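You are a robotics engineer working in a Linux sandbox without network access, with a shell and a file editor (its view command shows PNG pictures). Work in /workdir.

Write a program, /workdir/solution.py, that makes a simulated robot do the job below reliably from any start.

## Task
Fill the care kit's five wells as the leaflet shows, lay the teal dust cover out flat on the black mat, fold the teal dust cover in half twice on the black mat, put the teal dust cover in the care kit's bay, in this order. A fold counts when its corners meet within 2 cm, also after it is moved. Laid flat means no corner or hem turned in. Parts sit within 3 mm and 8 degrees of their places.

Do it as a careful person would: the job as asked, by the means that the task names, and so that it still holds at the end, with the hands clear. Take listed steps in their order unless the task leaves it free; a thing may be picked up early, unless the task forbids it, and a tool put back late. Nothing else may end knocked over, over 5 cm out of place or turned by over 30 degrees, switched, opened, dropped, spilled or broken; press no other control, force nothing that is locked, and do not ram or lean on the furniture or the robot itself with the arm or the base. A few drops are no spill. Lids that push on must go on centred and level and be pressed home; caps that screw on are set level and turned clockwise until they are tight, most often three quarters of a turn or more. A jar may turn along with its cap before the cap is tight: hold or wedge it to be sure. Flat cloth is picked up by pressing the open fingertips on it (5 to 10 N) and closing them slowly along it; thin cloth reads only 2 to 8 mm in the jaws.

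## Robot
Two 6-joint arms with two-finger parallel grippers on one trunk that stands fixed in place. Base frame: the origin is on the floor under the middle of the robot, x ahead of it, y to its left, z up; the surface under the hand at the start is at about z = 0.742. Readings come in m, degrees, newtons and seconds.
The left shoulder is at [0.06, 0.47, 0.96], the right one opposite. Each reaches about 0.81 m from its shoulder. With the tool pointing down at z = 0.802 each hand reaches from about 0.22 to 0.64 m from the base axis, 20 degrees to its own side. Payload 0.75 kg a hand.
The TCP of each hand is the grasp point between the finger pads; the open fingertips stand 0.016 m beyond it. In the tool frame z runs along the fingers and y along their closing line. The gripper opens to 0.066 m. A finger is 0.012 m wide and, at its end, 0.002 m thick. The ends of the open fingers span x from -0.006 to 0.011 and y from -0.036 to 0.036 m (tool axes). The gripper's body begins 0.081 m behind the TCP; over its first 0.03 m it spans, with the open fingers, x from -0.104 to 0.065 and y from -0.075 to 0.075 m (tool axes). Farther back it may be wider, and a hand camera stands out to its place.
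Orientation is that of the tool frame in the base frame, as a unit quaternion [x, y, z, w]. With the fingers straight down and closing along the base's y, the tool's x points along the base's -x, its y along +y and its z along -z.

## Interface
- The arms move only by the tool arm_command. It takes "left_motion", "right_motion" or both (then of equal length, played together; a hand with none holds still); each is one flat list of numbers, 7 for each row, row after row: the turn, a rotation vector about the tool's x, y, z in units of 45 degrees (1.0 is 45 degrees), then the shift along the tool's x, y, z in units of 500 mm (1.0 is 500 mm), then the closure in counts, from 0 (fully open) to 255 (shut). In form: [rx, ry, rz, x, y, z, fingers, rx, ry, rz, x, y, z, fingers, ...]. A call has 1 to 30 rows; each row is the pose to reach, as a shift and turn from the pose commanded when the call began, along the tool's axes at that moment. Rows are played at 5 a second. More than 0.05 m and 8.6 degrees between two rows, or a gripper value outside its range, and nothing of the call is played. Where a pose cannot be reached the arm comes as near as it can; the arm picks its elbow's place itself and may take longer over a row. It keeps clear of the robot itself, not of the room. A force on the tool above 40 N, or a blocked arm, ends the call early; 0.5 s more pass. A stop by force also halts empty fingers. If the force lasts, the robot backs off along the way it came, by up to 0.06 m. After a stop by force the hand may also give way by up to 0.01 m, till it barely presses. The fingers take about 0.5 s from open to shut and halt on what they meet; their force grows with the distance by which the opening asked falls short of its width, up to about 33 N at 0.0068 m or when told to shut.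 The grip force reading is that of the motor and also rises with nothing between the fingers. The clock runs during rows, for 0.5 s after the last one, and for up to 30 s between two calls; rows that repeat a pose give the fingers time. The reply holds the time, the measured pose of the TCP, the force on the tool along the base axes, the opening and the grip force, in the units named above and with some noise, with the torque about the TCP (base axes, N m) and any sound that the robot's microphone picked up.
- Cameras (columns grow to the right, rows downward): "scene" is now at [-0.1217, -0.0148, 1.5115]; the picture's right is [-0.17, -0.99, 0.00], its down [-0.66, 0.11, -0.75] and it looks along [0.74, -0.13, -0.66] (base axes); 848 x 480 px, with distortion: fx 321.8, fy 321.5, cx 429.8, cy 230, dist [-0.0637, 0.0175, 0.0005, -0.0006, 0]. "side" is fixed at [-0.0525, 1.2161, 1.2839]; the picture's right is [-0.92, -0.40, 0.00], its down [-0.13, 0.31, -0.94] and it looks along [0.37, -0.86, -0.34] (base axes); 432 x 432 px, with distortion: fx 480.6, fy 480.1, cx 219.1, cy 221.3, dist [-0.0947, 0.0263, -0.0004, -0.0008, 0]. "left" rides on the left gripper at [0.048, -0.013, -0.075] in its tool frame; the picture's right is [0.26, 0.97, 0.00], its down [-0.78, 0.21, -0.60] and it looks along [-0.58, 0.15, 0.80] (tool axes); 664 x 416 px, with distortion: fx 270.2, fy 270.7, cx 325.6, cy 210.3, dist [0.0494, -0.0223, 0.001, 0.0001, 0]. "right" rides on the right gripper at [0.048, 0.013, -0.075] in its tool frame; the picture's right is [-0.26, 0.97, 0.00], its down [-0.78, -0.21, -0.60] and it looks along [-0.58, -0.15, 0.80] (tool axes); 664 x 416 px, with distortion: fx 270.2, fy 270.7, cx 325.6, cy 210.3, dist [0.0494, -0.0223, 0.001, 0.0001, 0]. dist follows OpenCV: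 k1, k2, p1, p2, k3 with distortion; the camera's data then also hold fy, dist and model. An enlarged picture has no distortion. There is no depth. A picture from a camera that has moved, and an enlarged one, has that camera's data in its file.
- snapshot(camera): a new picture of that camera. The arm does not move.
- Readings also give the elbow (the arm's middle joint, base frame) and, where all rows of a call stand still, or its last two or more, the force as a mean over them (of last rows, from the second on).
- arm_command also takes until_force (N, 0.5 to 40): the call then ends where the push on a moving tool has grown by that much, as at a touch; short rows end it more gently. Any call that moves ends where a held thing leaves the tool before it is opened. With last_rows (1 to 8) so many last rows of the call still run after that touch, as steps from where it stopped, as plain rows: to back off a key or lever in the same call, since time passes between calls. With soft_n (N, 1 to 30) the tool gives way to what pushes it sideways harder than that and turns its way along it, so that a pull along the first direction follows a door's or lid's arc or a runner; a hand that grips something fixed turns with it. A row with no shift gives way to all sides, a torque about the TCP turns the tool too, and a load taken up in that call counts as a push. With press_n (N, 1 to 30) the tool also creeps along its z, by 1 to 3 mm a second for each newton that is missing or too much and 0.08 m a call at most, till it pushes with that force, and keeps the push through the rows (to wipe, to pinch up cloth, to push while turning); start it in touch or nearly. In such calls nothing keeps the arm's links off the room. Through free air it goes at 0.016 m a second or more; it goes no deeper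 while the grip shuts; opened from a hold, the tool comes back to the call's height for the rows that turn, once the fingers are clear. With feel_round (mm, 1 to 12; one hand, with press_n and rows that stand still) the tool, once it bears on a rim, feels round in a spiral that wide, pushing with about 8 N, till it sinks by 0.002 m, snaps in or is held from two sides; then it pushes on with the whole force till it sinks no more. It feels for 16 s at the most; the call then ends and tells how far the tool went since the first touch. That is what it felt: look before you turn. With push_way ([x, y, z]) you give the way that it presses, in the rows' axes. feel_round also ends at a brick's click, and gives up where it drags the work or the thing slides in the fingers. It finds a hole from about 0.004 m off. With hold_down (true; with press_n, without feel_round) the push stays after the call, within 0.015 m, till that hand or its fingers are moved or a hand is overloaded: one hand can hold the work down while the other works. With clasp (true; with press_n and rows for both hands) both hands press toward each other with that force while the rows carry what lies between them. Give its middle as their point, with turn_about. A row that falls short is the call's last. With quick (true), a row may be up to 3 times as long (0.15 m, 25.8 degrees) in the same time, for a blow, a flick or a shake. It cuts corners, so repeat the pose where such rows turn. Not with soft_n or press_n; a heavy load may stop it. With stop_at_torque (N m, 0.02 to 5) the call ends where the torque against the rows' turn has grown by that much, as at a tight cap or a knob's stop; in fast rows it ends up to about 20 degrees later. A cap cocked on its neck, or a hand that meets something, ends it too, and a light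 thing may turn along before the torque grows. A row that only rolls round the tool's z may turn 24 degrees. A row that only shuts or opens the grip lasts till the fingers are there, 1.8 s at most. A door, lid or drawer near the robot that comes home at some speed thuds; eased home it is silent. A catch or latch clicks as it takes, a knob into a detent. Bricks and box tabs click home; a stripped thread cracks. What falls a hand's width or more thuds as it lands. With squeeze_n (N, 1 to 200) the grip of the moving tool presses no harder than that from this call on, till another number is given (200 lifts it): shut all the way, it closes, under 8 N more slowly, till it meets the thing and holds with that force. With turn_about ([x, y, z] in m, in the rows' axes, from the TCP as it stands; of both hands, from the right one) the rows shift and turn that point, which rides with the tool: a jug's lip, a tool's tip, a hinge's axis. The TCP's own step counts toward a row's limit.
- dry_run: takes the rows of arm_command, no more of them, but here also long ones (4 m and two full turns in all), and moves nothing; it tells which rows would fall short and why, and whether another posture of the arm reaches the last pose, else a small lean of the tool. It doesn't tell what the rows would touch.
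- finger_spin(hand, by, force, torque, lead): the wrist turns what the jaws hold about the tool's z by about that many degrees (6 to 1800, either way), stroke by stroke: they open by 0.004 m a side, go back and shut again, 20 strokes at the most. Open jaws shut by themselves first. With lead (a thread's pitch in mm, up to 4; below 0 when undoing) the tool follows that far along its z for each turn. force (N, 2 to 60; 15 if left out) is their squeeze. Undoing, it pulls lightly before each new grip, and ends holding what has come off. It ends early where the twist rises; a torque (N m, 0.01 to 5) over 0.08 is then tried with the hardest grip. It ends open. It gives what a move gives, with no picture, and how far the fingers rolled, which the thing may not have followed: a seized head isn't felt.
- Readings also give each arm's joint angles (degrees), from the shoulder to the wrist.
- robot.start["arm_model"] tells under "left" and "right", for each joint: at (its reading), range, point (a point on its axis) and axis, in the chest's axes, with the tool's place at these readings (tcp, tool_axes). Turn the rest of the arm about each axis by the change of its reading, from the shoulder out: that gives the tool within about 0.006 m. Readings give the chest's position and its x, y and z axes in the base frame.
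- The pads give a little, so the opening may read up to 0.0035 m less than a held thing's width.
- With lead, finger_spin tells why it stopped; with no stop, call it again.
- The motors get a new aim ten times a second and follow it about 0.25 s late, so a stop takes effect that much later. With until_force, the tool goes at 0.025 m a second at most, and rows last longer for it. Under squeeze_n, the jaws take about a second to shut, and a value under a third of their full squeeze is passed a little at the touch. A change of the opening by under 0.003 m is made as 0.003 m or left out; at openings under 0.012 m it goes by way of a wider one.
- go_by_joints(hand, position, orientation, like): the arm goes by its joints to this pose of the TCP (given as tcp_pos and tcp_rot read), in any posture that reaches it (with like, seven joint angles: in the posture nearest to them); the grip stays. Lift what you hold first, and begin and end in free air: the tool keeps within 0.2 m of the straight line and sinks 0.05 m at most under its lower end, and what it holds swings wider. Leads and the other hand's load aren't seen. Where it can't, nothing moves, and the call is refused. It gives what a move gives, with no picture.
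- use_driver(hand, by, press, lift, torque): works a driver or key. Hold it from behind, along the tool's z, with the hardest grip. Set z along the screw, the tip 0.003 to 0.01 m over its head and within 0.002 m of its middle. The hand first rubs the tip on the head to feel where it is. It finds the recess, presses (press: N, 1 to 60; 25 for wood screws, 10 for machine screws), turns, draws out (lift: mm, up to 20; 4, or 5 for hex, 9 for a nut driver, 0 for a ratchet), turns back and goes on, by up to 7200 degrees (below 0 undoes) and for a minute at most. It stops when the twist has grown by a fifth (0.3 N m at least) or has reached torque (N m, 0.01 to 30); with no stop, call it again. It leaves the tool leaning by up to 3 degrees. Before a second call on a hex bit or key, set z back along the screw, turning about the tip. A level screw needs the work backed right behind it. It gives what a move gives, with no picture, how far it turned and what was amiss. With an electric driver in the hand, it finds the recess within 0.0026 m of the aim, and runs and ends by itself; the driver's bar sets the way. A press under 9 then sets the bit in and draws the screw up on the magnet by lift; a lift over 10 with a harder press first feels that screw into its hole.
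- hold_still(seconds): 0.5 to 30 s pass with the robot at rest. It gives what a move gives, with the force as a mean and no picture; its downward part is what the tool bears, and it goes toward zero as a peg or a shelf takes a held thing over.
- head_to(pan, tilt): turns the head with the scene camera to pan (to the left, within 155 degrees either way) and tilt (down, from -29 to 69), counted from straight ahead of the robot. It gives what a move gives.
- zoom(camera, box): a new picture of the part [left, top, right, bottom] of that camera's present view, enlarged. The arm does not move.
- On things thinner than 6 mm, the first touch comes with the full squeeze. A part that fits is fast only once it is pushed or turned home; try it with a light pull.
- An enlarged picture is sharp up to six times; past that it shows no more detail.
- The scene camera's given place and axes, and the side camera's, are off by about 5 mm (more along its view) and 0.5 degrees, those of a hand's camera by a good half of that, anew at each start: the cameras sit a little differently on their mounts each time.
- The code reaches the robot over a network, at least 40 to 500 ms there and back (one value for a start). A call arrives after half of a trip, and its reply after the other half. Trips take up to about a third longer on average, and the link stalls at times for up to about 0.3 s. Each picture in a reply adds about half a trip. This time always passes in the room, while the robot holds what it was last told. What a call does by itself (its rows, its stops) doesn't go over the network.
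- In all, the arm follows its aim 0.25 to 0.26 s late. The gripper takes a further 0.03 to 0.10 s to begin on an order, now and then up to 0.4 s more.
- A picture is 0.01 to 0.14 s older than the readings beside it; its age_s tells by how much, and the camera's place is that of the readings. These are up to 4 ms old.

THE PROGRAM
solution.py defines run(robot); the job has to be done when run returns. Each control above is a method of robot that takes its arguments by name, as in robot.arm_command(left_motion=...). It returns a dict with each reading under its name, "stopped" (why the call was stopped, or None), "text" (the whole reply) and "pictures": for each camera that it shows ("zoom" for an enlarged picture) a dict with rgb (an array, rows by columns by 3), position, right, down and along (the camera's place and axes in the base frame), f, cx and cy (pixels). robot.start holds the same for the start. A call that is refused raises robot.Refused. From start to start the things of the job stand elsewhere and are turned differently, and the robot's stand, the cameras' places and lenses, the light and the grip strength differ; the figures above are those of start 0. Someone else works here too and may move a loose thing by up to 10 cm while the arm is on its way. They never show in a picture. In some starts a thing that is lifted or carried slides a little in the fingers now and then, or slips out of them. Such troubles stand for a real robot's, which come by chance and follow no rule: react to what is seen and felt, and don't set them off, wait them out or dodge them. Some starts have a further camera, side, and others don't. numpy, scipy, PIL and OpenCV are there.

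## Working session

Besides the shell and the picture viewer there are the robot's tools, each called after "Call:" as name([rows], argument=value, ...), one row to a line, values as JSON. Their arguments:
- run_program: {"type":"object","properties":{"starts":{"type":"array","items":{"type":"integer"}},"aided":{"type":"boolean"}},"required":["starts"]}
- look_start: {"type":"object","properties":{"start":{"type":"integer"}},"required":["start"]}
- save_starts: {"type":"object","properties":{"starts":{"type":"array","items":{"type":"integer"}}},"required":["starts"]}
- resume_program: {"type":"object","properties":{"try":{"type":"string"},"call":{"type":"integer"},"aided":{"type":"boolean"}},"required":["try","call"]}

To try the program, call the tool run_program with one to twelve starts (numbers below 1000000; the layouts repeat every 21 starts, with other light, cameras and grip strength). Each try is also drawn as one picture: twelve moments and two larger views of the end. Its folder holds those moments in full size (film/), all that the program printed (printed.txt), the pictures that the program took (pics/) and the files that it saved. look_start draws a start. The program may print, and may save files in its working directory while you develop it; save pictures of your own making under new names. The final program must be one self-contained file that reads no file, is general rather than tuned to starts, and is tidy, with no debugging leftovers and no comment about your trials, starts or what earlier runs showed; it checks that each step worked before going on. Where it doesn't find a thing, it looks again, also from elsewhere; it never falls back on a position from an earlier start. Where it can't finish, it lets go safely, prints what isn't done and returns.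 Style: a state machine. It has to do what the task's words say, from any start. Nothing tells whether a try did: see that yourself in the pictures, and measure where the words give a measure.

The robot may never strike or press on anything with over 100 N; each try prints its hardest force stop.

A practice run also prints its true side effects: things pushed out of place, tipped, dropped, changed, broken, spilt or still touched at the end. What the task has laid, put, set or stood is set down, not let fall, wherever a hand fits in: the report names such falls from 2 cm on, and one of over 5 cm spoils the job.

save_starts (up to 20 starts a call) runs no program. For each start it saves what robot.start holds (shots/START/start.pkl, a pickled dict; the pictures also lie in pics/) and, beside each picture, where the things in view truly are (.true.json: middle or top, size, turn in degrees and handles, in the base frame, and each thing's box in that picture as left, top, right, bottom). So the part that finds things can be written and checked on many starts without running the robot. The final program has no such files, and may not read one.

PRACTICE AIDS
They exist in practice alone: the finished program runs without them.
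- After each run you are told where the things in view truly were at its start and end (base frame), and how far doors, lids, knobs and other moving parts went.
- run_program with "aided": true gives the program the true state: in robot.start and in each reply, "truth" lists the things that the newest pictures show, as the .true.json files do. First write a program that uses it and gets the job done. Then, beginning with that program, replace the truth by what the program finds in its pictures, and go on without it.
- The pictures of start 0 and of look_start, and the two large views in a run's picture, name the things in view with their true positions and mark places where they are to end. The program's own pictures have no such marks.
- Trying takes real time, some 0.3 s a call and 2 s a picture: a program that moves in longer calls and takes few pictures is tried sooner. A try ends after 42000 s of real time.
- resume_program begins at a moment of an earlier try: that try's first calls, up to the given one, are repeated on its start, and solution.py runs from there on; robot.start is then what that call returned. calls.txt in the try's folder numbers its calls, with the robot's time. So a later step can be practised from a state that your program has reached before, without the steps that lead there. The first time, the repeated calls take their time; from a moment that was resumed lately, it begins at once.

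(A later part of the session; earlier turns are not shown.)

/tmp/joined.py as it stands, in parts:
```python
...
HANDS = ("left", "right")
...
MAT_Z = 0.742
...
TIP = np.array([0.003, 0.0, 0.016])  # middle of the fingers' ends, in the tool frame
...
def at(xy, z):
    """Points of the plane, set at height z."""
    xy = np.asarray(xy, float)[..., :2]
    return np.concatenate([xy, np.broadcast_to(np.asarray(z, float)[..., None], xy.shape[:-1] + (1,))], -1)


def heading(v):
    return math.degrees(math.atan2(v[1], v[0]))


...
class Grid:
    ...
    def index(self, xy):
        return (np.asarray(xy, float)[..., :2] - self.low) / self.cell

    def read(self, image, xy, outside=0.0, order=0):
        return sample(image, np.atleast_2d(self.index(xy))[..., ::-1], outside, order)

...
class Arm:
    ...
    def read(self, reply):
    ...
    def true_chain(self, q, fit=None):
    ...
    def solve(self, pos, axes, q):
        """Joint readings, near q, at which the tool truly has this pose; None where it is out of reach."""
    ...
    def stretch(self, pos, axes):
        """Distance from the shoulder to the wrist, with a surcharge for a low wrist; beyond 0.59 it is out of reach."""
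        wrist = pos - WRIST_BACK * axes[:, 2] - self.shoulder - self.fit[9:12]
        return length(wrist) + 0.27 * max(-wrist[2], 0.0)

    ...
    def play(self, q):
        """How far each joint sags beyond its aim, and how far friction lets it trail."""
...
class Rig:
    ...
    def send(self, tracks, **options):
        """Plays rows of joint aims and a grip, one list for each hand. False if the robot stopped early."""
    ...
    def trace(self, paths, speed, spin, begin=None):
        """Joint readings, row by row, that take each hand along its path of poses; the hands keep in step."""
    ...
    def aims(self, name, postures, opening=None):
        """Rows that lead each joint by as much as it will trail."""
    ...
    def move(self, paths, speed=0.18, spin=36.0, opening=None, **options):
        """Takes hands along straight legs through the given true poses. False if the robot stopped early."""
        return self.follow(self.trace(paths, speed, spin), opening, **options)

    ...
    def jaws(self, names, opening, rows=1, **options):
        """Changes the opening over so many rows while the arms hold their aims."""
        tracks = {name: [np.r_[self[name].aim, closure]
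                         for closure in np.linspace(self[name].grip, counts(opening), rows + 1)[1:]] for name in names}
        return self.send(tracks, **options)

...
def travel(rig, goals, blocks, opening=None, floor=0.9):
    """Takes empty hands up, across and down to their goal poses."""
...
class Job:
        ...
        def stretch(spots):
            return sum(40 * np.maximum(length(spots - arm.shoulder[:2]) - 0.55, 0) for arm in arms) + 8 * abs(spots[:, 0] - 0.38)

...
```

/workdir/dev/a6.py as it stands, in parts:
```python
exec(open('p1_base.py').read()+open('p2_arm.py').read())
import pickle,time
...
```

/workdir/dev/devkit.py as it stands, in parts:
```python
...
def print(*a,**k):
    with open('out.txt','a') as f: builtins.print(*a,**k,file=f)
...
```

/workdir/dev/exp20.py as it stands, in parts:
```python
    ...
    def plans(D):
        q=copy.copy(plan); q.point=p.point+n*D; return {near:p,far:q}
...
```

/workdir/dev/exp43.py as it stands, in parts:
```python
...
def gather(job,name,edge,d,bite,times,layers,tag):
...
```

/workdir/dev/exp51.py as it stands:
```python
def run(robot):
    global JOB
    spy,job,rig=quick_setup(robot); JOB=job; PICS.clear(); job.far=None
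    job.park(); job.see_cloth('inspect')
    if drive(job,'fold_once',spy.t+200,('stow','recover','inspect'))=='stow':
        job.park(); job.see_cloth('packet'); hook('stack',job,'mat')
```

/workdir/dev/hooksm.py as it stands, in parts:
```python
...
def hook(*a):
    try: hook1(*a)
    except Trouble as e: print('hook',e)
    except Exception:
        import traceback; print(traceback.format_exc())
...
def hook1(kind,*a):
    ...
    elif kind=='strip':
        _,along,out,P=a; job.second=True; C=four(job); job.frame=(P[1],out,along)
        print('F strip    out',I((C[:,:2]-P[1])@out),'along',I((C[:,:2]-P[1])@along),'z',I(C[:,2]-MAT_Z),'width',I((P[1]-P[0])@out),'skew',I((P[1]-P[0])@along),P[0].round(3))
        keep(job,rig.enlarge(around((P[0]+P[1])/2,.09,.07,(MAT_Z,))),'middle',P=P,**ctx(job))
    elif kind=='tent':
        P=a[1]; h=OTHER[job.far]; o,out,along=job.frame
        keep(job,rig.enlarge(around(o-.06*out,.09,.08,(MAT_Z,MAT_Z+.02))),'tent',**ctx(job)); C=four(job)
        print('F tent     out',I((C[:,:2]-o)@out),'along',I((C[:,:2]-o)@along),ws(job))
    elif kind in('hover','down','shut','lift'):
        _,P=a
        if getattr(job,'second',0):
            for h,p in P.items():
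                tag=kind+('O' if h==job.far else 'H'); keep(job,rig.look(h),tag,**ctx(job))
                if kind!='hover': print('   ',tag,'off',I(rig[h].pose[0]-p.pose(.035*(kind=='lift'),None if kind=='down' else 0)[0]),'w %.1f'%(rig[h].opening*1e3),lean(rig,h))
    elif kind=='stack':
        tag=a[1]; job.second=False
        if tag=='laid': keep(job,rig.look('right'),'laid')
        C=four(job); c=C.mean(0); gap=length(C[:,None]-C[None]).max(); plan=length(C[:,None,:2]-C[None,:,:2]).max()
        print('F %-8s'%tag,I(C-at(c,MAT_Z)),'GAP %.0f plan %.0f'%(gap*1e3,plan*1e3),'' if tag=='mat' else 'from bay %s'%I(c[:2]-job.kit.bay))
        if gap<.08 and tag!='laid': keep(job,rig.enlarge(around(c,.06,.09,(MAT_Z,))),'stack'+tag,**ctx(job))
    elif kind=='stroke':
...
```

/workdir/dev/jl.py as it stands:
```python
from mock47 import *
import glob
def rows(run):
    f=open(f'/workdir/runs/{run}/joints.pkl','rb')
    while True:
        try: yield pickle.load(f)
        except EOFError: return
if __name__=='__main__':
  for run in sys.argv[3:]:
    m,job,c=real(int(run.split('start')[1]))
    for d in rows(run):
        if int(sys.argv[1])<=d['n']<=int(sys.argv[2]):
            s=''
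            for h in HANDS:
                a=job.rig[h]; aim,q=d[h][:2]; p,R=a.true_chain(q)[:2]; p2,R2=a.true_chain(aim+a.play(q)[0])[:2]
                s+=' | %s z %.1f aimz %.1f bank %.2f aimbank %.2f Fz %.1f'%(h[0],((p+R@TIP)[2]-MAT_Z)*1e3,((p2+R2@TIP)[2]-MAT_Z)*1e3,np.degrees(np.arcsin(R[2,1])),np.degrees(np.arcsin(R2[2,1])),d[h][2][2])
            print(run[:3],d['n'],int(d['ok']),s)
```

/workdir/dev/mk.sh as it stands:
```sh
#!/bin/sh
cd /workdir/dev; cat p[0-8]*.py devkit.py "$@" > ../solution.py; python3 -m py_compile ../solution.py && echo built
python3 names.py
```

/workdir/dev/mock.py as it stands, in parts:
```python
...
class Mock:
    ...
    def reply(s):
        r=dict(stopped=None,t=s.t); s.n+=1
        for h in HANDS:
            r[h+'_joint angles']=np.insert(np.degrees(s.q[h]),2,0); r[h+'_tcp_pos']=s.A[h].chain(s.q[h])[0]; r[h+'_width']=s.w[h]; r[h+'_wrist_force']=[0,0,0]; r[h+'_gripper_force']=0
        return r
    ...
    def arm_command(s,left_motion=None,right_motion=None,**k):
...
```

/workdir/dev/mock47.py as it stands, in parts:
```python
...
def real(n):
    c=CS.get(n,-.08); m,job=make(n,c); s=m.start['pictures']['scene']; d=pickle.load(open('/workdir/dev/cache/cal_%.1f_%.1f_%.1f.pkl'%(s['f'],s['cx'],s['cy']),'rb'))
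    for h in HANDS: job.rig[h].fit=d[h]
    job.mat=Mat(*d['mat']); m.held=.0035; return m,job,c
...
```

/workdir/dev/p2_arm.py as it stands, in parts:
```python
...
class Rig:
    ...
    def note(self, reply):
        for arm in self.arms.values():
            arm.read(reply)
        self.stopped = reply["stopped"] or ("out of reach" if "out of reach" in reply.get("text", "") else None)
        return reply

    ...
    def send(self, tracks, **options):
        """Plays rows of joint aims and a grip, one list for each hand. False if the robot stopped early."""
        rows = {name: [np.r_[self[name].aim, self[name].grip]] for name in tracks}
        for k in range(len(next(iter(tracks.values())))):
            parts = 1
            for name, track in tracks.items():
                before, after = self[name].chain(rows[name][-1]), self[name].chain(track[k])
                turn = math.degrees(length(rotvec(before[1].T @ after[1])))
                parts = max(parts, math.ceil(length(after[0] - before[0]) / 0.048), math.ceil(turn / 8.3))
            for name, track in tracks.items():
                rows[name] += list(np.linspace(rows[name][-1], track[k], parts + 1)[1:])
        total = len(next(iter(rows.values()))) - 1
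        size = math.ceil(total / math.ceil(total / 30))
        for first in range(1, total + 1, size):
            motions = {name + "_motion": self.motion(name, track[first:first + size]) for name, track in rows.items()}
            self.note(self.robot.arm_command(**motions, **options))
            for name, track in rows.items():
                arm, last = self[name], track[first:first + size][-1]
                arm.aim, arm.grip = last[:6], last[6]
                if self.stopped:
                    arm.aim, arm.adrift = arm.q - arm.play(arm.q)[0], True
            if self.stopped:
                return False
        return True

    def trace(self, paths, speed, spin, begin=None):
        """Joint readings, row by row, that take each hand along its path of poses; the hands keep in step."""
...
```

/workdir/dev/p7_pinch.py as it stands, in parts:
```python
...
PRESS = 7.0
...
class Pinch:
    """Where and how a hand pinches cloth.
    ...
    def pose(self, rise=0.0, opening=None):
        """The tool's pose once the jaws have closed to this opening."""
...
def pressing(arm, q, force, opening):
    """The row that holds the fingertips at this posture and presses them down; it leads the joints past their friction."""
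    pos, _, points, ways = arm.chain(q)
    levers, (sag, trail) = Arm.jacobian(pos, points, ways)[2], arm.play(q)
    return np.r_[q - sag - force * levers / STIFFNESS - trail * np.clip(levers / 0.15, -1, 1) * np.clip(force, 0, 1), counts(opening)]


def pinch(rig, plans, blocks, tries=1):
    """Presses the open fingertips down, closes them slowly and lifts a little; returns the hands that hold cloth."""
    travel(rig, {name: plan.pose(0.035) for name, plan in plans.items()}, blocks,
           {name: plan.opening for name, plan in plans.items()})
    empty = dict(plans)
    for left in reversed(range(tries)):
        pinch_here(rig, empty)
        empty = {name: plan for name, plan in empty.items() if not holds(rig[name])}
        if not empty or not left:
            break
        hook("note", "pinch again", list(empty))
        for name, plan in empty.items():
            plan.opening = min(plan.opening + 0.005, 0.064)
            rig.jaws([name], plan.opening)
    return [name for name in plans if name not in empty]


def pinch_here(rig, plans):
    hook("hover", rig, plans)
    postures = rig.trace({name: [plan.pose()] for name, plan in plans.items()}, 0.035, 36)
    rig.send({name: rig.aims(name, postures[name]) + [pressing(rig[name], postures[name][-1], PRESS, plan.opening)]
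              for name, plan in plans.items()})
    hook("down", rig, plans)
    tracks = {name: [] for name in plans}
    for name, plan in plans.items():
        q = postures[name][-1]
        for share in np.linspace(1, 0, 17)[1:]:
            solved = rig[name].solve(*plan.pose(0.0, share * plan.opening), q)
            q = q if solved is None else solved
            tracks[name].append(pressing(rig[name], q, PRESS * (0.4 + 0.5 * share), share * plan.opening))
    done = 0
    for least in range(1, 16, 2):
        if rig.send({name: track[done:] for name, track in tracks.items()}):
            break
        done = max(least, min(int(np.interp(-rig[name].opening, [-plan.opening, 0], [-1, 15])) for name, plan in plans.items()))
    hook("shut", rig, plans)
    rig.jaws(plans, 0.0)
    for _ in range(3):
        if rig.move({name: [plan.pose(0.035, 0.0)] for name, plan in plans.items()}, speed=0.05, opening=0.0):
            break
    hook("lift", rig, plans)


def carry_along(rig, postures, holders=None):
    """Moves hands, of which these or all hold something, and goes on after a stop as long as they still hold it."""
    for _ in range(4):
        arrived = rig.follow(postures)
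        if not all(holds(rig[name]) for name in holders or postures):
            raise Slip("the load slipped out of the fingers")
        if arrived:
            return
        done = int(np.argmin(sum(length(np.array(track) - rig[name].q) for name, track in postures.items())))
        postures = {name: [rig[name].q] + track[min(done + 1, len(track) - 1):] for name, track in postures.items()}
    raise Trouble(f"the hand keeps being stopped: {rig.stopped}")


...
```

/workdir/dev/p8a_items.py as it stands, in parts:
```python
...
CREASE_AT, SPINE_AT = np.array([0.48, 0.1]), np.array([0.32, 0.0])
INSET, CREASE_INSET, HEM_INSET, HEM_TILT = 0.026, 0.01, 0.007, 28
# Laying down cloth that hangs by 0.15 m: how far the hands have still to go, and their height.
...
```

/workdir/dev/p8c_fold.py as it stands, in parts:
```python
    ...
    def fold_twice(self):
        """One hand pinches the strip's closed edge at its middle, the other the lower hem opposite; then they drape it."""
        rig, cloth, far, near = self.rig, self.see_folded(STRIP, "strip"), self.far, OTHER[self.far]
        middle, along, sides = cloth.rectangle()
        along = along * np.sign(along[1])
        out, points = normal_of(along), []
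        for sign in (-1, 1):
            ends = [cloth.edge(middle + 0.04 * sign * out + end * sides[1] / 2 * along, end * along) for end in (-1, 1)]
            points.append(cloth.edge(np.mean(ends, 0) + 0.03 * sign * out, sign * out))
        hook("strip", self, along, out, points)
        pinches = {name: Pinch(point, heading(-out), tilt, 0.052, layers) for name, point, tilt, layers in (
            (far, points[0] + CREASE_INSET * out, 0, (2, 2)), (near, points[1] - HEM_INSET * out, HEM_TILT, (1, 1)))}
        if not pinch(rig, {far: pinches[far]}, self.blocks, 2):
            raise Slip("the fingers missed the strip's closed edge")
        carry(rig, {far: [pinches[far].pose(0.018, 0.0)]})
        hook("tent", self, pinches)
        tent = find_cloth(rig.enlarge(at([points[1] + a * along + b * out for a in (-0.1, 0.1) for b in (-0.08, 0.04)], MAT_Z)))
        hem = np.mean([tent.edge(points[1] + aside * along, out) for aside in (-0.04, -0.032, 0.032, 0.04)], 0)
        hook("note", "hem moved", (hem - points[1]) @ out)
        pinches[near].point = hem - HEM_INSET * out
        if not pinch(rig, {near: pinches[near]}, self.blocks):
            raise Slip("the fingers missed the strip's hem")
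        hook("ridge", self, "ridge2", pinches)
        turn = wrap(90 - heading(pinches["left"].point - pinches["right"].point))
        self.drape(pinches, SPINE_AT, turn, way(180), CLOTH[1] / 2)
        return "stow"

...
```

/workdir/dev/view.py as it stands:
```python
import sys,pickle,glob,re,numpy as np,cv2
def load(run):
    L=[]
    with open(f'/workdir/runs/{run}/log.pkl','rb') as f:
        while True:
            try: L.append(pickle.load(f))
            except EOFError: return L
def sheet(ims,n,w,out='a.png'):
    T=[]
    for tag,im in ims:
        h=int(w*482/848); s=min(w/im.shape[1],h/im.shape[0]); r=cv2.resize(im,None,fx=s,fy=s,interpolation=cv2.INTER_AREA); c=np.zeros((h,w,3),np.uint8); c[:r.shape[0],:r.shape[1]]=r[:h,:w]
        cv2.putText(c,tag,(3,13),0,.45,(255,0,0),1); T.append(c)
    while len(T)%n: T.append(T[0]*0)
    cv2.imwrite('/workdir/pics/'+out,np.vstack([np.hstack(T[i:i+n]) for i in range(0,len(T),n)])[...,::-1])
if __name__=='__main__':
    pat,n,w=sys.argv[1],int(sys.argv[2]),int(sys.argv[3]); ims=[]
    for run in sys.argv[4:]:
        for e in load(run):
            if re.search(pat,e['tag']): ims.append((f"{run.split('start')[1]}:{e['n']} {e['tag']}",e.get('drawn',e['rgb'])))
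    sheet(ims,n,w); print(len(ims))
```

```bash
cd /workdir/dev && python3 - <<'E'
s=open('p7_pinch.py').read()
a=s.index("def pinch_here("); b=s.index("def carry_along")
s=s[:a]+'''def gather(rig, plans, slide=(0.0, 0.0)):
    """Presses the open fingertips down and closes them slowly; they may first slide so far to their places."""
    hook("hover", rig, plans)
    postures = rig.trace({name: [(plan.pose()[0] - at(slide, 0.0), plan.pose()[1])] for name, plan in plans.items()}, 0.035, 36)
    tracks = {name: rig.aims(name, track) for name, track in postures.items()}
    for name, plan in plans.items():
        if any(slide):
            postures[name] = rig.trace({name: [plan.pose()]}, 0.015, 36, {name: postures[name][-1]})[name]
            tracks[name] += [pressing(rig[name], q, 1.0, plan.opening) for q in postures[name]]
        tracks[name].append(pressing(rig[name], postures[name][-1], PRESS, plan.opening))
    rig.send(tracks)
    hook("down", rig, plans)
    for name, plan in plans.items():
        q, tracks[name] = postures[name][-1], []
        for share in np.linspace(1, 0, 17)[1:]:
            solved = rig[name].solve(*plan.pose(0.0, share * plan.opening), q)
            q = q if solved is None else solved
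            tracks[name].append(pressing(rig[name], q, PRESS * (0.4 + 0.5 * share), share * plan.opening))
    done = 0
    for least in range(1, 16, 2):
        if rig.send({name: track[done:] for name, track in tracks.items()}):
            break
        done = max(least, min(int(np.interp(-rig[name].opening, [-plan.opening, 0], [-1, 15])) for name, plan in plans.items()))
    hook("shut", rig, plans)


def lift_pinch(rig, plans, rise=0.035):
    rig.jaws(plans, 0.0)
    for _ in range(3):
        if rig.move({name: [plan.pose(rise, 0.0)] for name, plan in plans.items()}, speed=0.05, opening=0.0):
            break
    hook("lift", rig, plans)


def grip_ridge(rig, name, plan, point):
    """Opens the jaws over the ridge that they have raised, and shuts them on it at this point without pressing down."""
    rig.move({name: [plan.pose(0.004, 0.0)]}, 0.03)
    rig.move({name: [plan.pose(0.012, 0.0)]}, 0.02, opening=0.034)
    plan.point = point
    rig.move({name: [plan.pose(0.012, 0.0), plan.pose(0.004, 0.0)]}, 0.03)
    hook("astride", rig, {name: plan})
    rig.jaws([name], 0.0, 6)


'''+s[b:]
s=s.replace("        pinch_here(rig, empty)\n","        gather(rig, empty)\n        lift_pinch(rig, empty)\n")
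open('p7_pinch.py','w').write(s)
s=open('p8c_fold.py').read()
a=s.index('        pinches[near].point = hem - HEM_INSET'); b=s.index('        hook("ridge", self, "ridge2"')
s=s[:a]+'''        plan = pinches[near]
        plan.point = hem - HEM_INSET * out
        travel(rig, {near: plan.pose(0.03)}, self.blocks, plan.opening)
        gather(rig, {near: plan}, -0.006 * out)
        grip_ridge(rig, near, plan, hem - 0.016 * out)
        lift_pinch(rig, pinches)
'''+s[b:]
s=s.replace("Pinch(point, heading(-out), tilt, 0.052, layers)","Pinch(point, heading(-out), tilt, 0.056, layers)")
open('p8c_fold.py','w').write(s)
E
sed -i 's/HEM_TILT = 0.026, 0.01, 0.007, 28/HEM_TILT = 0.026, 0.008, 0.003, 30/' p8a_items.py
sed -i "s/elif kind in('hover','down','shut','lift'):/elif kind in('hover','down','shut','lift','astride'):/; s/tag=kind+('O' if h==job.far else 'H'); keep(job,rig.look(h),tag,\*\*ctx(job))/tag=kind+('O' if h==job.far else 'H'); (h!=job.far and kind!='hover' or kind=='lift') and keep(job,rig.look(h),tag,**ctx(job))/" hooksm.py
./mk.sh hooksm.py exp51.py
```

```text
built
undefined []
```

Call:
resume_program(try="086_start4", call=61, aided=true)

```text
start 4: the program ran to its end; ended at 292 s after 52 calls; force stops 0; side effects: kit taps on the floor; kit cover is still touched; picture: runs/104_start4/film.png
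truly, at the start (base frame, m): small grease tub middle [0.618, 0.352, 0.764], turned -72.0 degrees; oil dropper bottle middle [0.356, 0.219, 0.789], turned 28.0 degrees; spare tap tube middle [0.398, 0.281, 0.784], turned -112.0 degrees; push grease gun middle [0.501, 0.252, 0.789], turned -107.0 degrees; fuse vial middle [0.628, 0.201, 0.768], turned 5.0 degrees; teal dust cover middle [0.516, -0.122, 0.766], its own corners [[0.553, -0.078, 0.743], [0.619, -0.152, 0.745], [0.474, -0.091, 0.777], [0.375, -0.097, 0.743]], 18% lying open; black mat top [0.48, -0.08, 0.742], turned -90.0 degrees; care kit's bay top [0.515, -0.475, 0.744], turned -90.0 degrees
truly, at the end (base frame, m): small grease tub middle [0.62, 0.398, 0.764], turned -79.0 degrees; oil dropper bottle middle [0.356, 0.434, 0.757], turned -2.0 degrees; push grease gun middle [0.4, 0.461, 0.754], turned 166.0 degrees; fuse vial middle [0.634, 0.243, 0.748], turned -9.0 degrees; teal dust cover middle [0.424, -0.087, 0.767], its own corners [[0.405, 0.116, 0.746], [0.399, 0.101, 0.745], [0.318, -0.249, 0.749], [0.319, -0.259, 0.748]], 41% lying open; black mat top [0.48, -0.08, 0.742], turned -90.0 degrees; care kit's bay top [0.515, -0.475, 0.744], turned -90.0 degrees; care kit leaflet middle [0.805, -0.076, 0.873], turned -93.0 degrees; care kit case middle [0.482, -0.475, 0.757], turned -90.0 degrees
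```

```bash
cd /workdir/dev && cat ../runs/104_start4/out.txt | cut -c1-220; python3 view.py 'tent|H$|O$|hanging2$|packet|stack' 3 560 104_start4
```

```text
resumed from (np.float64(0.0), '/workdir/runs/091_start4/ckpt_65.pkl')
SEE inspect 66 open 0.99 top 0.757 [[0.622, 0.138, 0.753], [0.309, 0.133, 0.743], [0.327, -0.304, 0.745], [0.636, -0.295, 0.743]] sides [0.313 0.437 0.309 0.433] diag [0.531 0.539] area 0.1371
== STATE fold_once 66 t 175
F flat z [1, 11, 3, 1] sides [313, 309, 437, 433]
   [stopped] 69 stopped in row 14 (left hand): the held thing left the tool; the commanded pose is now the measured one
F ridge    ridge-wise [221, 221, -217, -214] cross [-137, 133, -136, 136] z [1, 10, 4, 1] [1.9, 1.9]
F half     ridge-wise [221, 218, -216, -213] cross [-93, 91, -92, 96] z [1, 2, 1, 1] [1.9, 1.9]
F hanging  ridge-wise [221, 216, -214, -214] cross [1, 15, -18, -6] z [30, 32, 31, 34] [1.9, 1.9]
F laid     ridge-wise [221, 221, -214, -213] cross [-142, -139, -142, -139] z [4, 3, 10, 3] [1.9, 1.9]
== STATE fold_twice 82 t 219
SEE strip 89 open 0.51 top 0.753 [[0.384, 0.15, 0.745], [0.381, 0.151, 0.746], [0.291, -0.275, 0.751], [0.294, -0.275, 0.745]] sides [0.003 0.435 0.007 0.434] diag [0.435 0.435] area 0.07
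   rect (array([ 0.4145, -0.0842]), array([0.207 , 0.9783]), array([0.1716, 0.4412]))
F strip    out [-7, -10, -7, -10] along [220, 219, -216, -215] z [4, 3, 9, 3] width 159 skew 0 [ 0.486 -0.1  ]
    downO off [0, -1, -1] w 54.8 bank -0.19 tilt 0.17
   [stopped] 93 stopped in row 4 (right hand): the held thing left the tool; the commanded pose is now the measured one
    shutO off [0, 1, -1] w 7.3 bank -0.01 tilt 0.14
    liftO off [-1, -1, -3] w 1.9 bank -0.12 tilt -0.11
F tent     out [-17, -20, -19, -21] along [202, 214, -203, -213] [1.9, 39.7]
   hem moved -0.004874999999999975
    downH off [-14, 1, -1] w 54.3 bank 0.02 tilt -29.05
    shutH off [-13, 1, -2] w 0.0 bank 0.11 tilt -29.21
    astrideH off [-9, -1, 5] w 34.3 bank -0.37 tilt -29.33
    liftO off [-1, 0, -4] w 1.9 bank -0.25 tilt 0.09
    liftH off [-5, -1, 2] w 0.0 bank -0.65 tilt -29.38
F ridge2   ridge-wise [-3, -5, -1, -3] cross [202, 215, -201, -210] z [3, 4, 8, 6] [1.9, 0.0]
SLIP the load slipped out of the fingers
== END recover 117 291.4
8
```

View /workdir/pics/a.png

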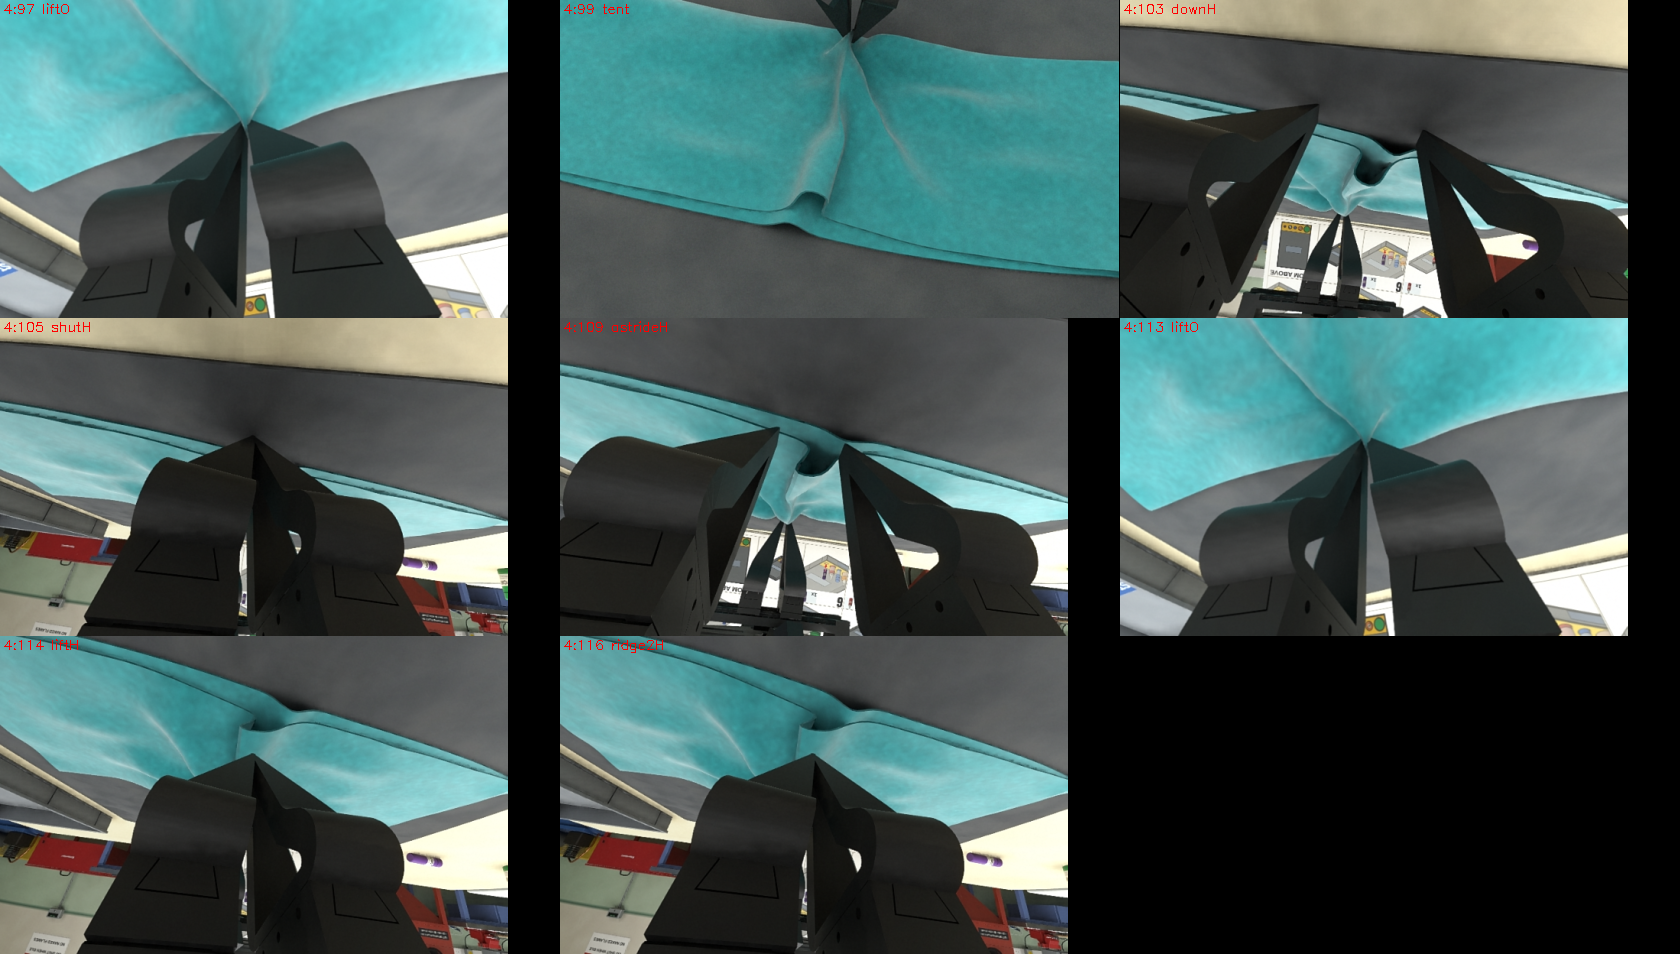

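```bash
cd /workdir/dev && cat > jl2.py <<'E'
from jl import *
run,h=sys.argv[1:3]; m,job,c=real(int(run.split('start')[1])); a=job.rig[h]
for d in rows(run):
    if int(sys.argv[3])<=d['n']<=int(sys.argv[4]) and h in d['moved']:
        aim,q=d[h][:2]; p,R=a.true_chain(q)[:2]; sag,tr=a.play(q); p2,R2=a.true_chain(aim+sag)[:2]
        print(d['n'],int(d['ok']),'tip',((p+R@TIP-[0,0,MAT_Z])*1e3).round(1),'aim',((p2+R2@TIP-[0,0,MAT_Z])*1e3).round(1),'q',np.degrees(q).round(1),'lead/trail',((aim+sag-q)/tr).round(1),'F',d[h][2],'str %.3f'%a.stretch(p,R))
E
python3 jl2.py 104_start4 left 99 118; python3 jl2.py 103_start4 left 101 112
```

```text
101 1 tip [331.3 -66.1  31.2] aim [336.5 -62.9  18.4] q [ 72.3  50.8  66.7 -33.2  50.7  78.8] lead/trail [-2.7  1.5 -2.7 -1.8  1.7 -2.1] F [ 2.  -4.7  4.9] str 0.536
102 1 tip [324.6 -67.5   1.9] aim [333.7 -55.5 -21.6] q [ 72.9  53.8  66.7 -34.   48.2  80.2] lead/trail [-6.4  2.3 -2.4 -1.6  2.8  0.1] F [-6.4 13.7 10.4] str 0.543
104 1 tip [325.5 -67.6   1.8] aim [335.1 -58.7 -15.9] q [ 72.9  54.   66.4 -34.2  48.5  80.5] lead/trail [-6.4  1.8 -2.2 -1.5  1.4 -1.1] F [-4.1  5.2  9.3] str 0.543
106 1 tip [329.9 -65.4   2.3] aim [340.1 -64.4  -2.9] q [ 72.4  54.   66.4 -34.   48.6  79.7] lead/trail [-4.3  1.3 -4.3 -3.6  3.2 -0. ] F [-6.2 18.   2. ] str 0.543
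107 1 tip [331.7 -69.   15.9] aim [342.8 -73.   31.6] q [ 72.3  53.   65.5 -33.4  49.8  79. ] lead/trail [-3.9 -0.7 -2.1 -4.7  1.   0.5] F [-0.8  3.1 -8.3] str 0.542
108 1 tip [342.6 -72.    8.1] aim [351.  -69.6  -3.1] q [ 71.3  55.1  62.9 -33.   49.6  77.9] lead/trail [-3.8  1.5 -3.  -4.5 -0.   0.5] F [-7.1 19.9  5.1] str 0.550
110 1 tip [342.9 -73.3   8. ] aim [351.  -69.6  -3.1] q [ 71.3  55.1  62.8 -33.   49.3  78. ] lead/trail [-3.6  1.4 -2.8 -4.4  1.1  0.1] F [-4.   8.4  4.6] str 0.550
111 1 tip [342.9 -73.3   7.9] aim [351.  -69.6  -3.1] q [ 71.3  55.1  62.8 -33.   49.3  78. ] lead/trail [-3.6  1.4 -2.8 -4.4  1.1  0.1] F [-2.7  5.9  3.6] str 0.550
112 1 tip [346.1 -71.7  40.7] aim [354.2 -75.1  54.3] q [ 70.9  51.6  63.1 -31.5  52.   75.3] lead/trail [-2.3 -0.4 -3.  -3.2  3.1  0.1] F [  2.6 -11.   -7.9] str 0.545
117 1 tip [340.9 -70.6 102.2] aim [346.1 -75.4 119.2] q [ 71.3  45.8  61.6 -29.   58.7  71. ] lead/trail [-0.4 -0.5 -3.7 -3.2  3.5  0.2] F [ 0.6  1.5 -8.5] str 0.548
103 1 tip [352.7 -72.2  39.1] aim [349.2 -65.9  22.6] q [ 70.   53.2  59.7 -29.3  54.1  72.4] lead/trail [ 0.9  0.7  3.  -1.8 -3.2  1.9] F [ 1.5 -6.   4.6] str 0.552
105 1 tip [350.7 -71.6   2.9] aim [346.  -58.5 -22.6] q [ 70.1  56.5  60.7 -30.9  50.2  75.4] lead/trail [-0.3  1.6  1.5  2.1  1.8 -2.2] F [  4.  -11.1   8.2] str 0.556
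107 1 tip [346.9 -71.3   2.1] aim [347.5 -61.6 -16.7] q [ 70.5  56.4  60.9 -30.9  50.4  75. ] lead/trail [-2.6  1.3  0.4  1.3  0.6 -0.6] F [ 0.7 -8.4  7.7] str 0.556
109 1 tip [346.8 -71.3   2.2] aim [347.5 -61.6 -16.7] q [ 70.5  56.4  60.9 -30.9  50.4  75. ] lead/trail [-2.7  1.3  0.4  1.3  0.5 -0.6] F [-0.1 -7.8  8.3] str 0.556
110 1 tip [352.1 -71.5  38.6] aim [354.2 -75.3  54.1] q [ 70.   52.8  60.5 -29.3  53.5  72.4] lead/trail [-0.3 -1.  -0.7  0.2  1.4 -0.1] F [-1.5  2.7 -8.5] str 0.551
```

```bash
cd /workdir/dev && sed -i "s/ and h in d\['moved'\]:/:/; s/print(d\['n'\],int(d\['ok'\])/print(d['n'],int(d['ok']),h in d['moved']/" jl2.py && python3 jl2.py 104_start4 left 84 102 | cut -c1-200; python3 jl2.py 103_start4 left 84 103 | cut -c1-200; grep -h "stopped" ../runs/10[0-4]_start4/printed.txt | head -3; ls ../runs/104_start4
```

```text
85 1 False tip [544.   86.  153.9] aim [544.   86.  154.3] q [ 39.   44.   51.9  -0.7  66.5 -63.6] lead/trail [-0.1  0.1 -0.6  0.1  1.2 -0. ] F [ 13.  -11.1   2.3] str 0.568
88 1 True tip [301.9 610.2 301.2] aim [300.  608.4 301.9] q [-30.6 -15.  105.8  -1.2  88.7  -0.9] lead/trail [-0.1 -1.   1.1  0.8 -0.5  1.9] F [9.  5.5 3.9] str 0.411
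91 1 False tip [301.  609.8 300.6] aim [300.  608.4 302. ] q [-30.6 -15.2 106.   -1.2  88.7  -0.8] lead/trail [ 0.  -0.8  0.6  0.8 -0.4  1.5] F [ 6.5  3.5 -0.6] str 0.410
92 1 False tip [300.9 609.7 300.7] aim [300.  608.4 302. ] q [-30.6 -15.2 106.   -1.2  88.7  -0.8] lead/trail [-0.  -0.8  0.6  0.8 -0.5  1.5] F [ 5.5  2.5 -0.4] str 0.410
93 0 False tip [300.6 609.7 300.7] aim [300.  608.4 302. ] q [-30.6 -15.2 106.   -1.2  88.7  -0.8] lead/trail [ 0.1 -0.8  0.6  0.9 -0.6  1.5] F [-1.2  0.1 -0.3] str 0.410
94 1 False tip [300.5 609.5 300.7] aim [300.  608.4 302. ] q [-30.6 -15.2 106.   -1.3  88.8  -0.8] lead/trail [-0.5 -0.8  0.6  1.3 -0.9  1.5] F [ 0.4  0.5 -0.5] str 0.410
95 1 False tip [300.5 609.5 300.7] aim [300.  608.4 302. ] q [-30.6 -15.2 106.   -1.3  88.8  -0.8] lead/trail [-0.5 -0.8  0.6  1.3 -0.9  1.5] F [ 0.   1.1 -1. ] str 0.410
96 1 False tip [300.5 609.4 300.7] aim [300.  608.4 302. ] q [-30.5 -15.2 106.   -1.3  88.8  -0.8] lead/trail [-0.6 -0.8  0.6  1.3 -0.9  1.5] F [ 0.4  1.4 -0.1] str 0.410
98 1 False tip [300.4 609.4 300.7] aim [300.  608.4 302. ] q [-30.5 -15.2 106.   -1.3  88.8  -0.8] lead/trail [-0.6 -0.8  0.6  1.3 -1.   1.5] F [-0.5  0.2 -0.4] str 0.410
101 1 True tip [331.3 -66.1  31.2] aim [336.5 -62.9  18.4] q [ 72.3  50.8  66.7 -33.2  50.7  78.8] lead/trail [-2.7  1.5 -2.7 -1.8  1.7 -2.1] F [ 2.  -4.7  4.9] str 0.536
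102 1 True tip [324.6 -67.5   1.9] aim [333.7 -55.5 -21.6] q [ 72.9  53.8  66.7 -34.   48.2  80.2] lead/trail [-6.4  2.3 -2.4 -1.6  2.8  0.1] F [-6.4 13.7 10.4] str 0.543
85 1 False tip [546.4  83.8 153.6] aim [547.2  83.4 153.2] q [ 39.   45.5  49.   -0.8  68.4 -63.5] lead/trail [ 0.1  0.3 -1.4 -0.4  1.4  0. ] F [-6.9  4.2 -4. ] str 0.573
88 1 True tip [302.1 611.7 299.9] aim [300.  608.4 301.9] q [-30.9 -14.9 105.9  -1.2  88.5  -1. ] lead/trail [ 1.3 -1.3  1.   0.9  0.6  2.3] F [10.9  4.9  6.1] str 0.411
91 1 False tip [301.1 610.9 299.3] aim [300.  608.4 301.9] q [-30.9 -15.  106.1  -1.1  88.4  -1. ] lead/trail [ 1.7 -1.   0.3  0.3  0.6  2.3] F [7.6 3.5 1.4] str 0.410
93 1 False tip [300.8 610.8 299.2] aim [300.  608.4 301.9] q [-30.9 -15.1 106.2  -1.1  88.4  -1. ] lead/trail [ 1.8 -0.9  0.2  0.3  0.7  2.3] F [6.1 3.9 1. ] str 0.410
95 1 False tip [300.5 611.  299.5] aim [300.  608.4 302. ] q [-31.  -15.2 106.3  -1.1  88.4  -1. ] lead/trail [ 2.  -0.8  0.1  0.5  0.9  2.3] F [5.5 1.7 0.3] str 0.410
97 1 False tip [300.5 610.9 299.6] aim [300.  608.4 302. ] q [-31.  -15.2 106.3  -1.1  88.4  -1. ] lead/trail [ 2.  -0.8  0.1  0.4  0.8  2.3] F [3.7 3.  0.3] str 0.409
98 1 False tip [300.4 610.9 299.6] aim [300.  608.4 302. ] q [-31.  -15.2 106.3  -1.1  88.4  -1. ] lead/trail [ 2.  -0.8  0.1  0.5  0.8  2.3] F [4.  2.  0.4] str 0.409
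100 1 False tip [300.4 610.9 299.7] aim [300.  608.4 302. ] q [-31.  -15.3 106.3  -1.1  88.4  -1. ] lead/trail [ 2.  -0.7  0.1  0.5  0.9  2.3] F [ 3.3  2.3 -0.7] str 0.409
103 1 True tip [352.7 -72.2  39.1] aim [349.2 -65.9  22.6] q [ 70.   53.2  59.7 -29.3  54.1  72.4] lead/trail [ 0.9  0.7  3.  -1.8 -3.2  1.9] F [ 1.5 -6.   4.6] str 0.552
calls.txt
ckpt_117.pkl
ckpt_66.pkl
ckpt_82.pkl
film
film.png
joints.pkl
log.pkl
out.txt
pics
printed.txt
solution.py
```

```bash
cd /workdir/dev; python3 - <<'E'
s=open('p2_arm.py').read()
old=s[s.index("            self.note(self.robot.arm_command(**motions, **options))"):s.index("        return True\n\n    def trace")]
new='''            reply = self.note(self.robot.arm_command(**motions, **options))
            for name, track in rows.items():
                last = track[first:first + size][-1]
                self[name].aim, self[name].grip = last[:6], last[6]
            if self.stopped:
                for arm in (self[name] for name in (HANDS if reply["stopped"] else rows)):
                    arm.aim, arm.adrift = arm.q - arm.play(arm.q)[0], True
                return False
'''
open('p2_arm.py','w').write(s.replace(old,new))
s=open('p7_pinch.py').read()
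a=s.index("def gather("); b=s.index('    hook("down", rig, plans)')
s=s[:a]+'''def gather(rig, plans):
    """Presses the open fingertips down and closes them slowly."""
    hook("hover", rig, plans)
    postures, tracks = rig.trace({name: [plan.pose()] for name, plan in plans.items()}, 0.035, 36), {}
    rig.send({name: rig.aims(name, postures[name]) + [pressing(rig[name], postures[name][-1], PRESS, plan.opening)]
              for name, plan in plans.items()})
'''+s[b:]
open('p7_pinch.py','w').write(s)
s=open('p8c_fold.py').read()
s=s.replace("gather(rig, {near: plan}, -0.006 * out)","gather(rig, {near: plan})")
open('p8c_fold.py','w').write(s)
E
sed -i 's/HEM_TILT = 0.026, 0.008, 0.003, 30/HEM_TILT = 0.026, 0.008, 0.005, 30/' p8a_items.py; ./mk.sh hooksm.py exp51.py
```

```text
built
undefined []
```

Call:
resume_program(try="086_start4", call=61, aided=true)

```text
start 4: the program ran to its end; ended at 309 s after 58 calls; force stops 0; side effects: kit taps on the floor; picture: runs/105_start4/film.png
truly, at the start (base frame, m): small grease tub middle [0.618, 0.352, 0.764], turned -72.0 degrees; oil dropper bottle middle [0.356, 0.219, 0.789], turned 28.0 degrees; spare tap tube middle [0.398, 0.281, 0.784], turned -112.0 degrees; push grease gun middle [0.501, 0.252, 0.789], turned -107.0 degrees; fuse vial middle [0.628, 0.201, 0.768], turned 5.0 degrees; teal dust cover middle [0.516, -0.122, 0.766], its own corners [[0.553, -0.078, 0.743], [0.619, -0.152, 0.745], [0.474, -0.091, 0.777], [0.375, -0.097, 0.743]], 18% lying open; black mat top [0.48, -0.08, 0.742], turned -90.0 degrees; care kit's bay top [0.515, -0.475, 0.744], turned -90.0 degrees
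truly, at the end (base frame, m): small grease tub middle [0.62, 0.398, 0.764], turned -79.0 degrees; oil dropper bottle middle [0.356, 0.434, 0.757], turned -2.0 degrees; push grease gun middle [0.4, 0.461, 0.754], turned 166.0 degrees; fuse vial middle [0.634, 0.243, 0.748], turned -9.0 degrees; teal dust cover middle [0.411, 0.015, 0.748], its own corners [[0.544, 0.065, 0.745], [0.493, 0.106, 0.747], [0.487, 0.103, 0.743], [0.504, 0.103, 0.743]], 28% lying open; black mat top [0.48, -0.08, 0.742], turned -90.0 degrees; care kit's bay top [0.515, -0.475, 0.744], turned -90.0 degrees; care kit case middle [0.482, -0.475, 0.757], turned -90.0 degrees
```

```bash
cd /workdir/dev && cat ../runs/105_start4/out.txt | cut -c1-200; python3 view.py 'tent|H$|hanging2$|packet|stack' 3 560 105_start4
```

```text
resumed from (np.float64(0.0), '/workdir/runs/091_start4/ckpt_65.pkl')
SEE inspect 66 open 0.99 top 0.757 [[0.622, 0.138, 0.753], [0.309, 0.133, 0.743], [0.327, -0.304, 0.745], [0.636, -0.295, 0.743]] sides [0.313 0.437 0.309 0.433] diag [0.531 0.539] area 0.1371
== STATE fold_once 66 t 175
F flat z [1, 11, 3, 1] sides [313, 309, 437, 433]
F ridge    ridge-wise [221, 219, -218, -215] cross [-136, 132, -136, 134] z [1, 10, 4, 1] [2.2, 1.9]
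F half     ridge-wise [222, 217, -216, -213] cross [-92, 89, -92, 93] z [1, 2, 1, 1] [2.2, 1.9]
F hanging  ridge-wise [221, 217, -214, -214] cross [-4, 17, -17, -5] z [34, 37, 33, 36] [2.2, 1.9]
F laid     ridge-wise [221, 222, -215, -214] cross [-141, -136, -142, -138] z [3, 2, 9, 3] [2.4, 1.9]
== STATE fold_twice 81 t 222
SEE strip 84 open 0.51 top 0.756 [[0.391, 0.148, 0.744], [0.386, 0.149, 0.744], [0.293, -0.277, 0.751], [0.297, -0.277, 0.745]] sides [0.005 0.436 0.007 0.435] diag [0.436 0.435] area 0.0706
   rect (array([ 0.4187, -0.0864]), array([0.2176, 0.976 ]), array([0.1728, 0.44  ]))
F strip    out [-6, -11, -8, -12] along [220, 221, -216, -215] z [2, 2, 9, 3] width 161 skew -1 [ 0.492 -0.103]
    downO off [-1, 0, -1] w 55.4 bank 0.02 tilt 0.13
    shutO off [-2, 0, -1] w 5.9 bank -0.09 tilt 0.20
    liftO off [0, 1, -1] w 2.2 bank -0.16 tilt 0.14
F tent     out [-17, -20, -19, -21] along [202, 215, -198, -205] [2.2, 40.0]
   hem moved -0.014749999999999966
    downH off [0, 0, 0] w 54.8 bank 0.01 tilt -29.86
    shutH off [-3, -3, 0] w 3.5 bank -0.29 tilt -30.12
    astrideH off [0, -1, 5] w 34.3 bank -0.10 tilt -30.03
    liftO off [4, 3, 4] w 2.2 bank 0.63 tilt -0.44
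    liftH off [-1, 0, 0] w 3.5 bank -0.08 tilt -29.96
F ridge2   ridge-wise [34, 5, 44, 35] cross [160, 213, -163, -176] z [2, 2, 6, 6] [2.2, 3.5]
F half2    ridge-wise [36, 9, 46, 36] cross [123, 177, -128, -143] z [1, 2, 5, 5] [2.2, 3.5]
F hanging2 ridge-wise [33, -14, 46, 30] cross [13, 14, 5, -1] z [76, 20, 78, 58] [1.9, 3.2]
F laid2    ridge-wise [49, 10, 46, 47] cross [163, 217, 157, 174] z [5, 2, 1, 1] [2.2, 3.8]
== END stow 120 300.6
SEE packet 122 open 0.28 top 0.771 [[0.544, 0.065, 0.745], [0.493, 0.106, 0.747], [0.487, 0.103, 0.743], [0.504, 0.103, 0.743]] sides [0.065 0.008 0.017 0.055] diag [0.069 0.012] area 0.0367
   rect (array([0.4253, 0.0125]), array([0.9993, 0.0366]), array([0.1723, 0.246 ]))
F mat      [[-14, 12, 5], [37, -29, 3], [-20, 9, 1], [-3, 9, 1]] GAP 69 plan 69 
10
```

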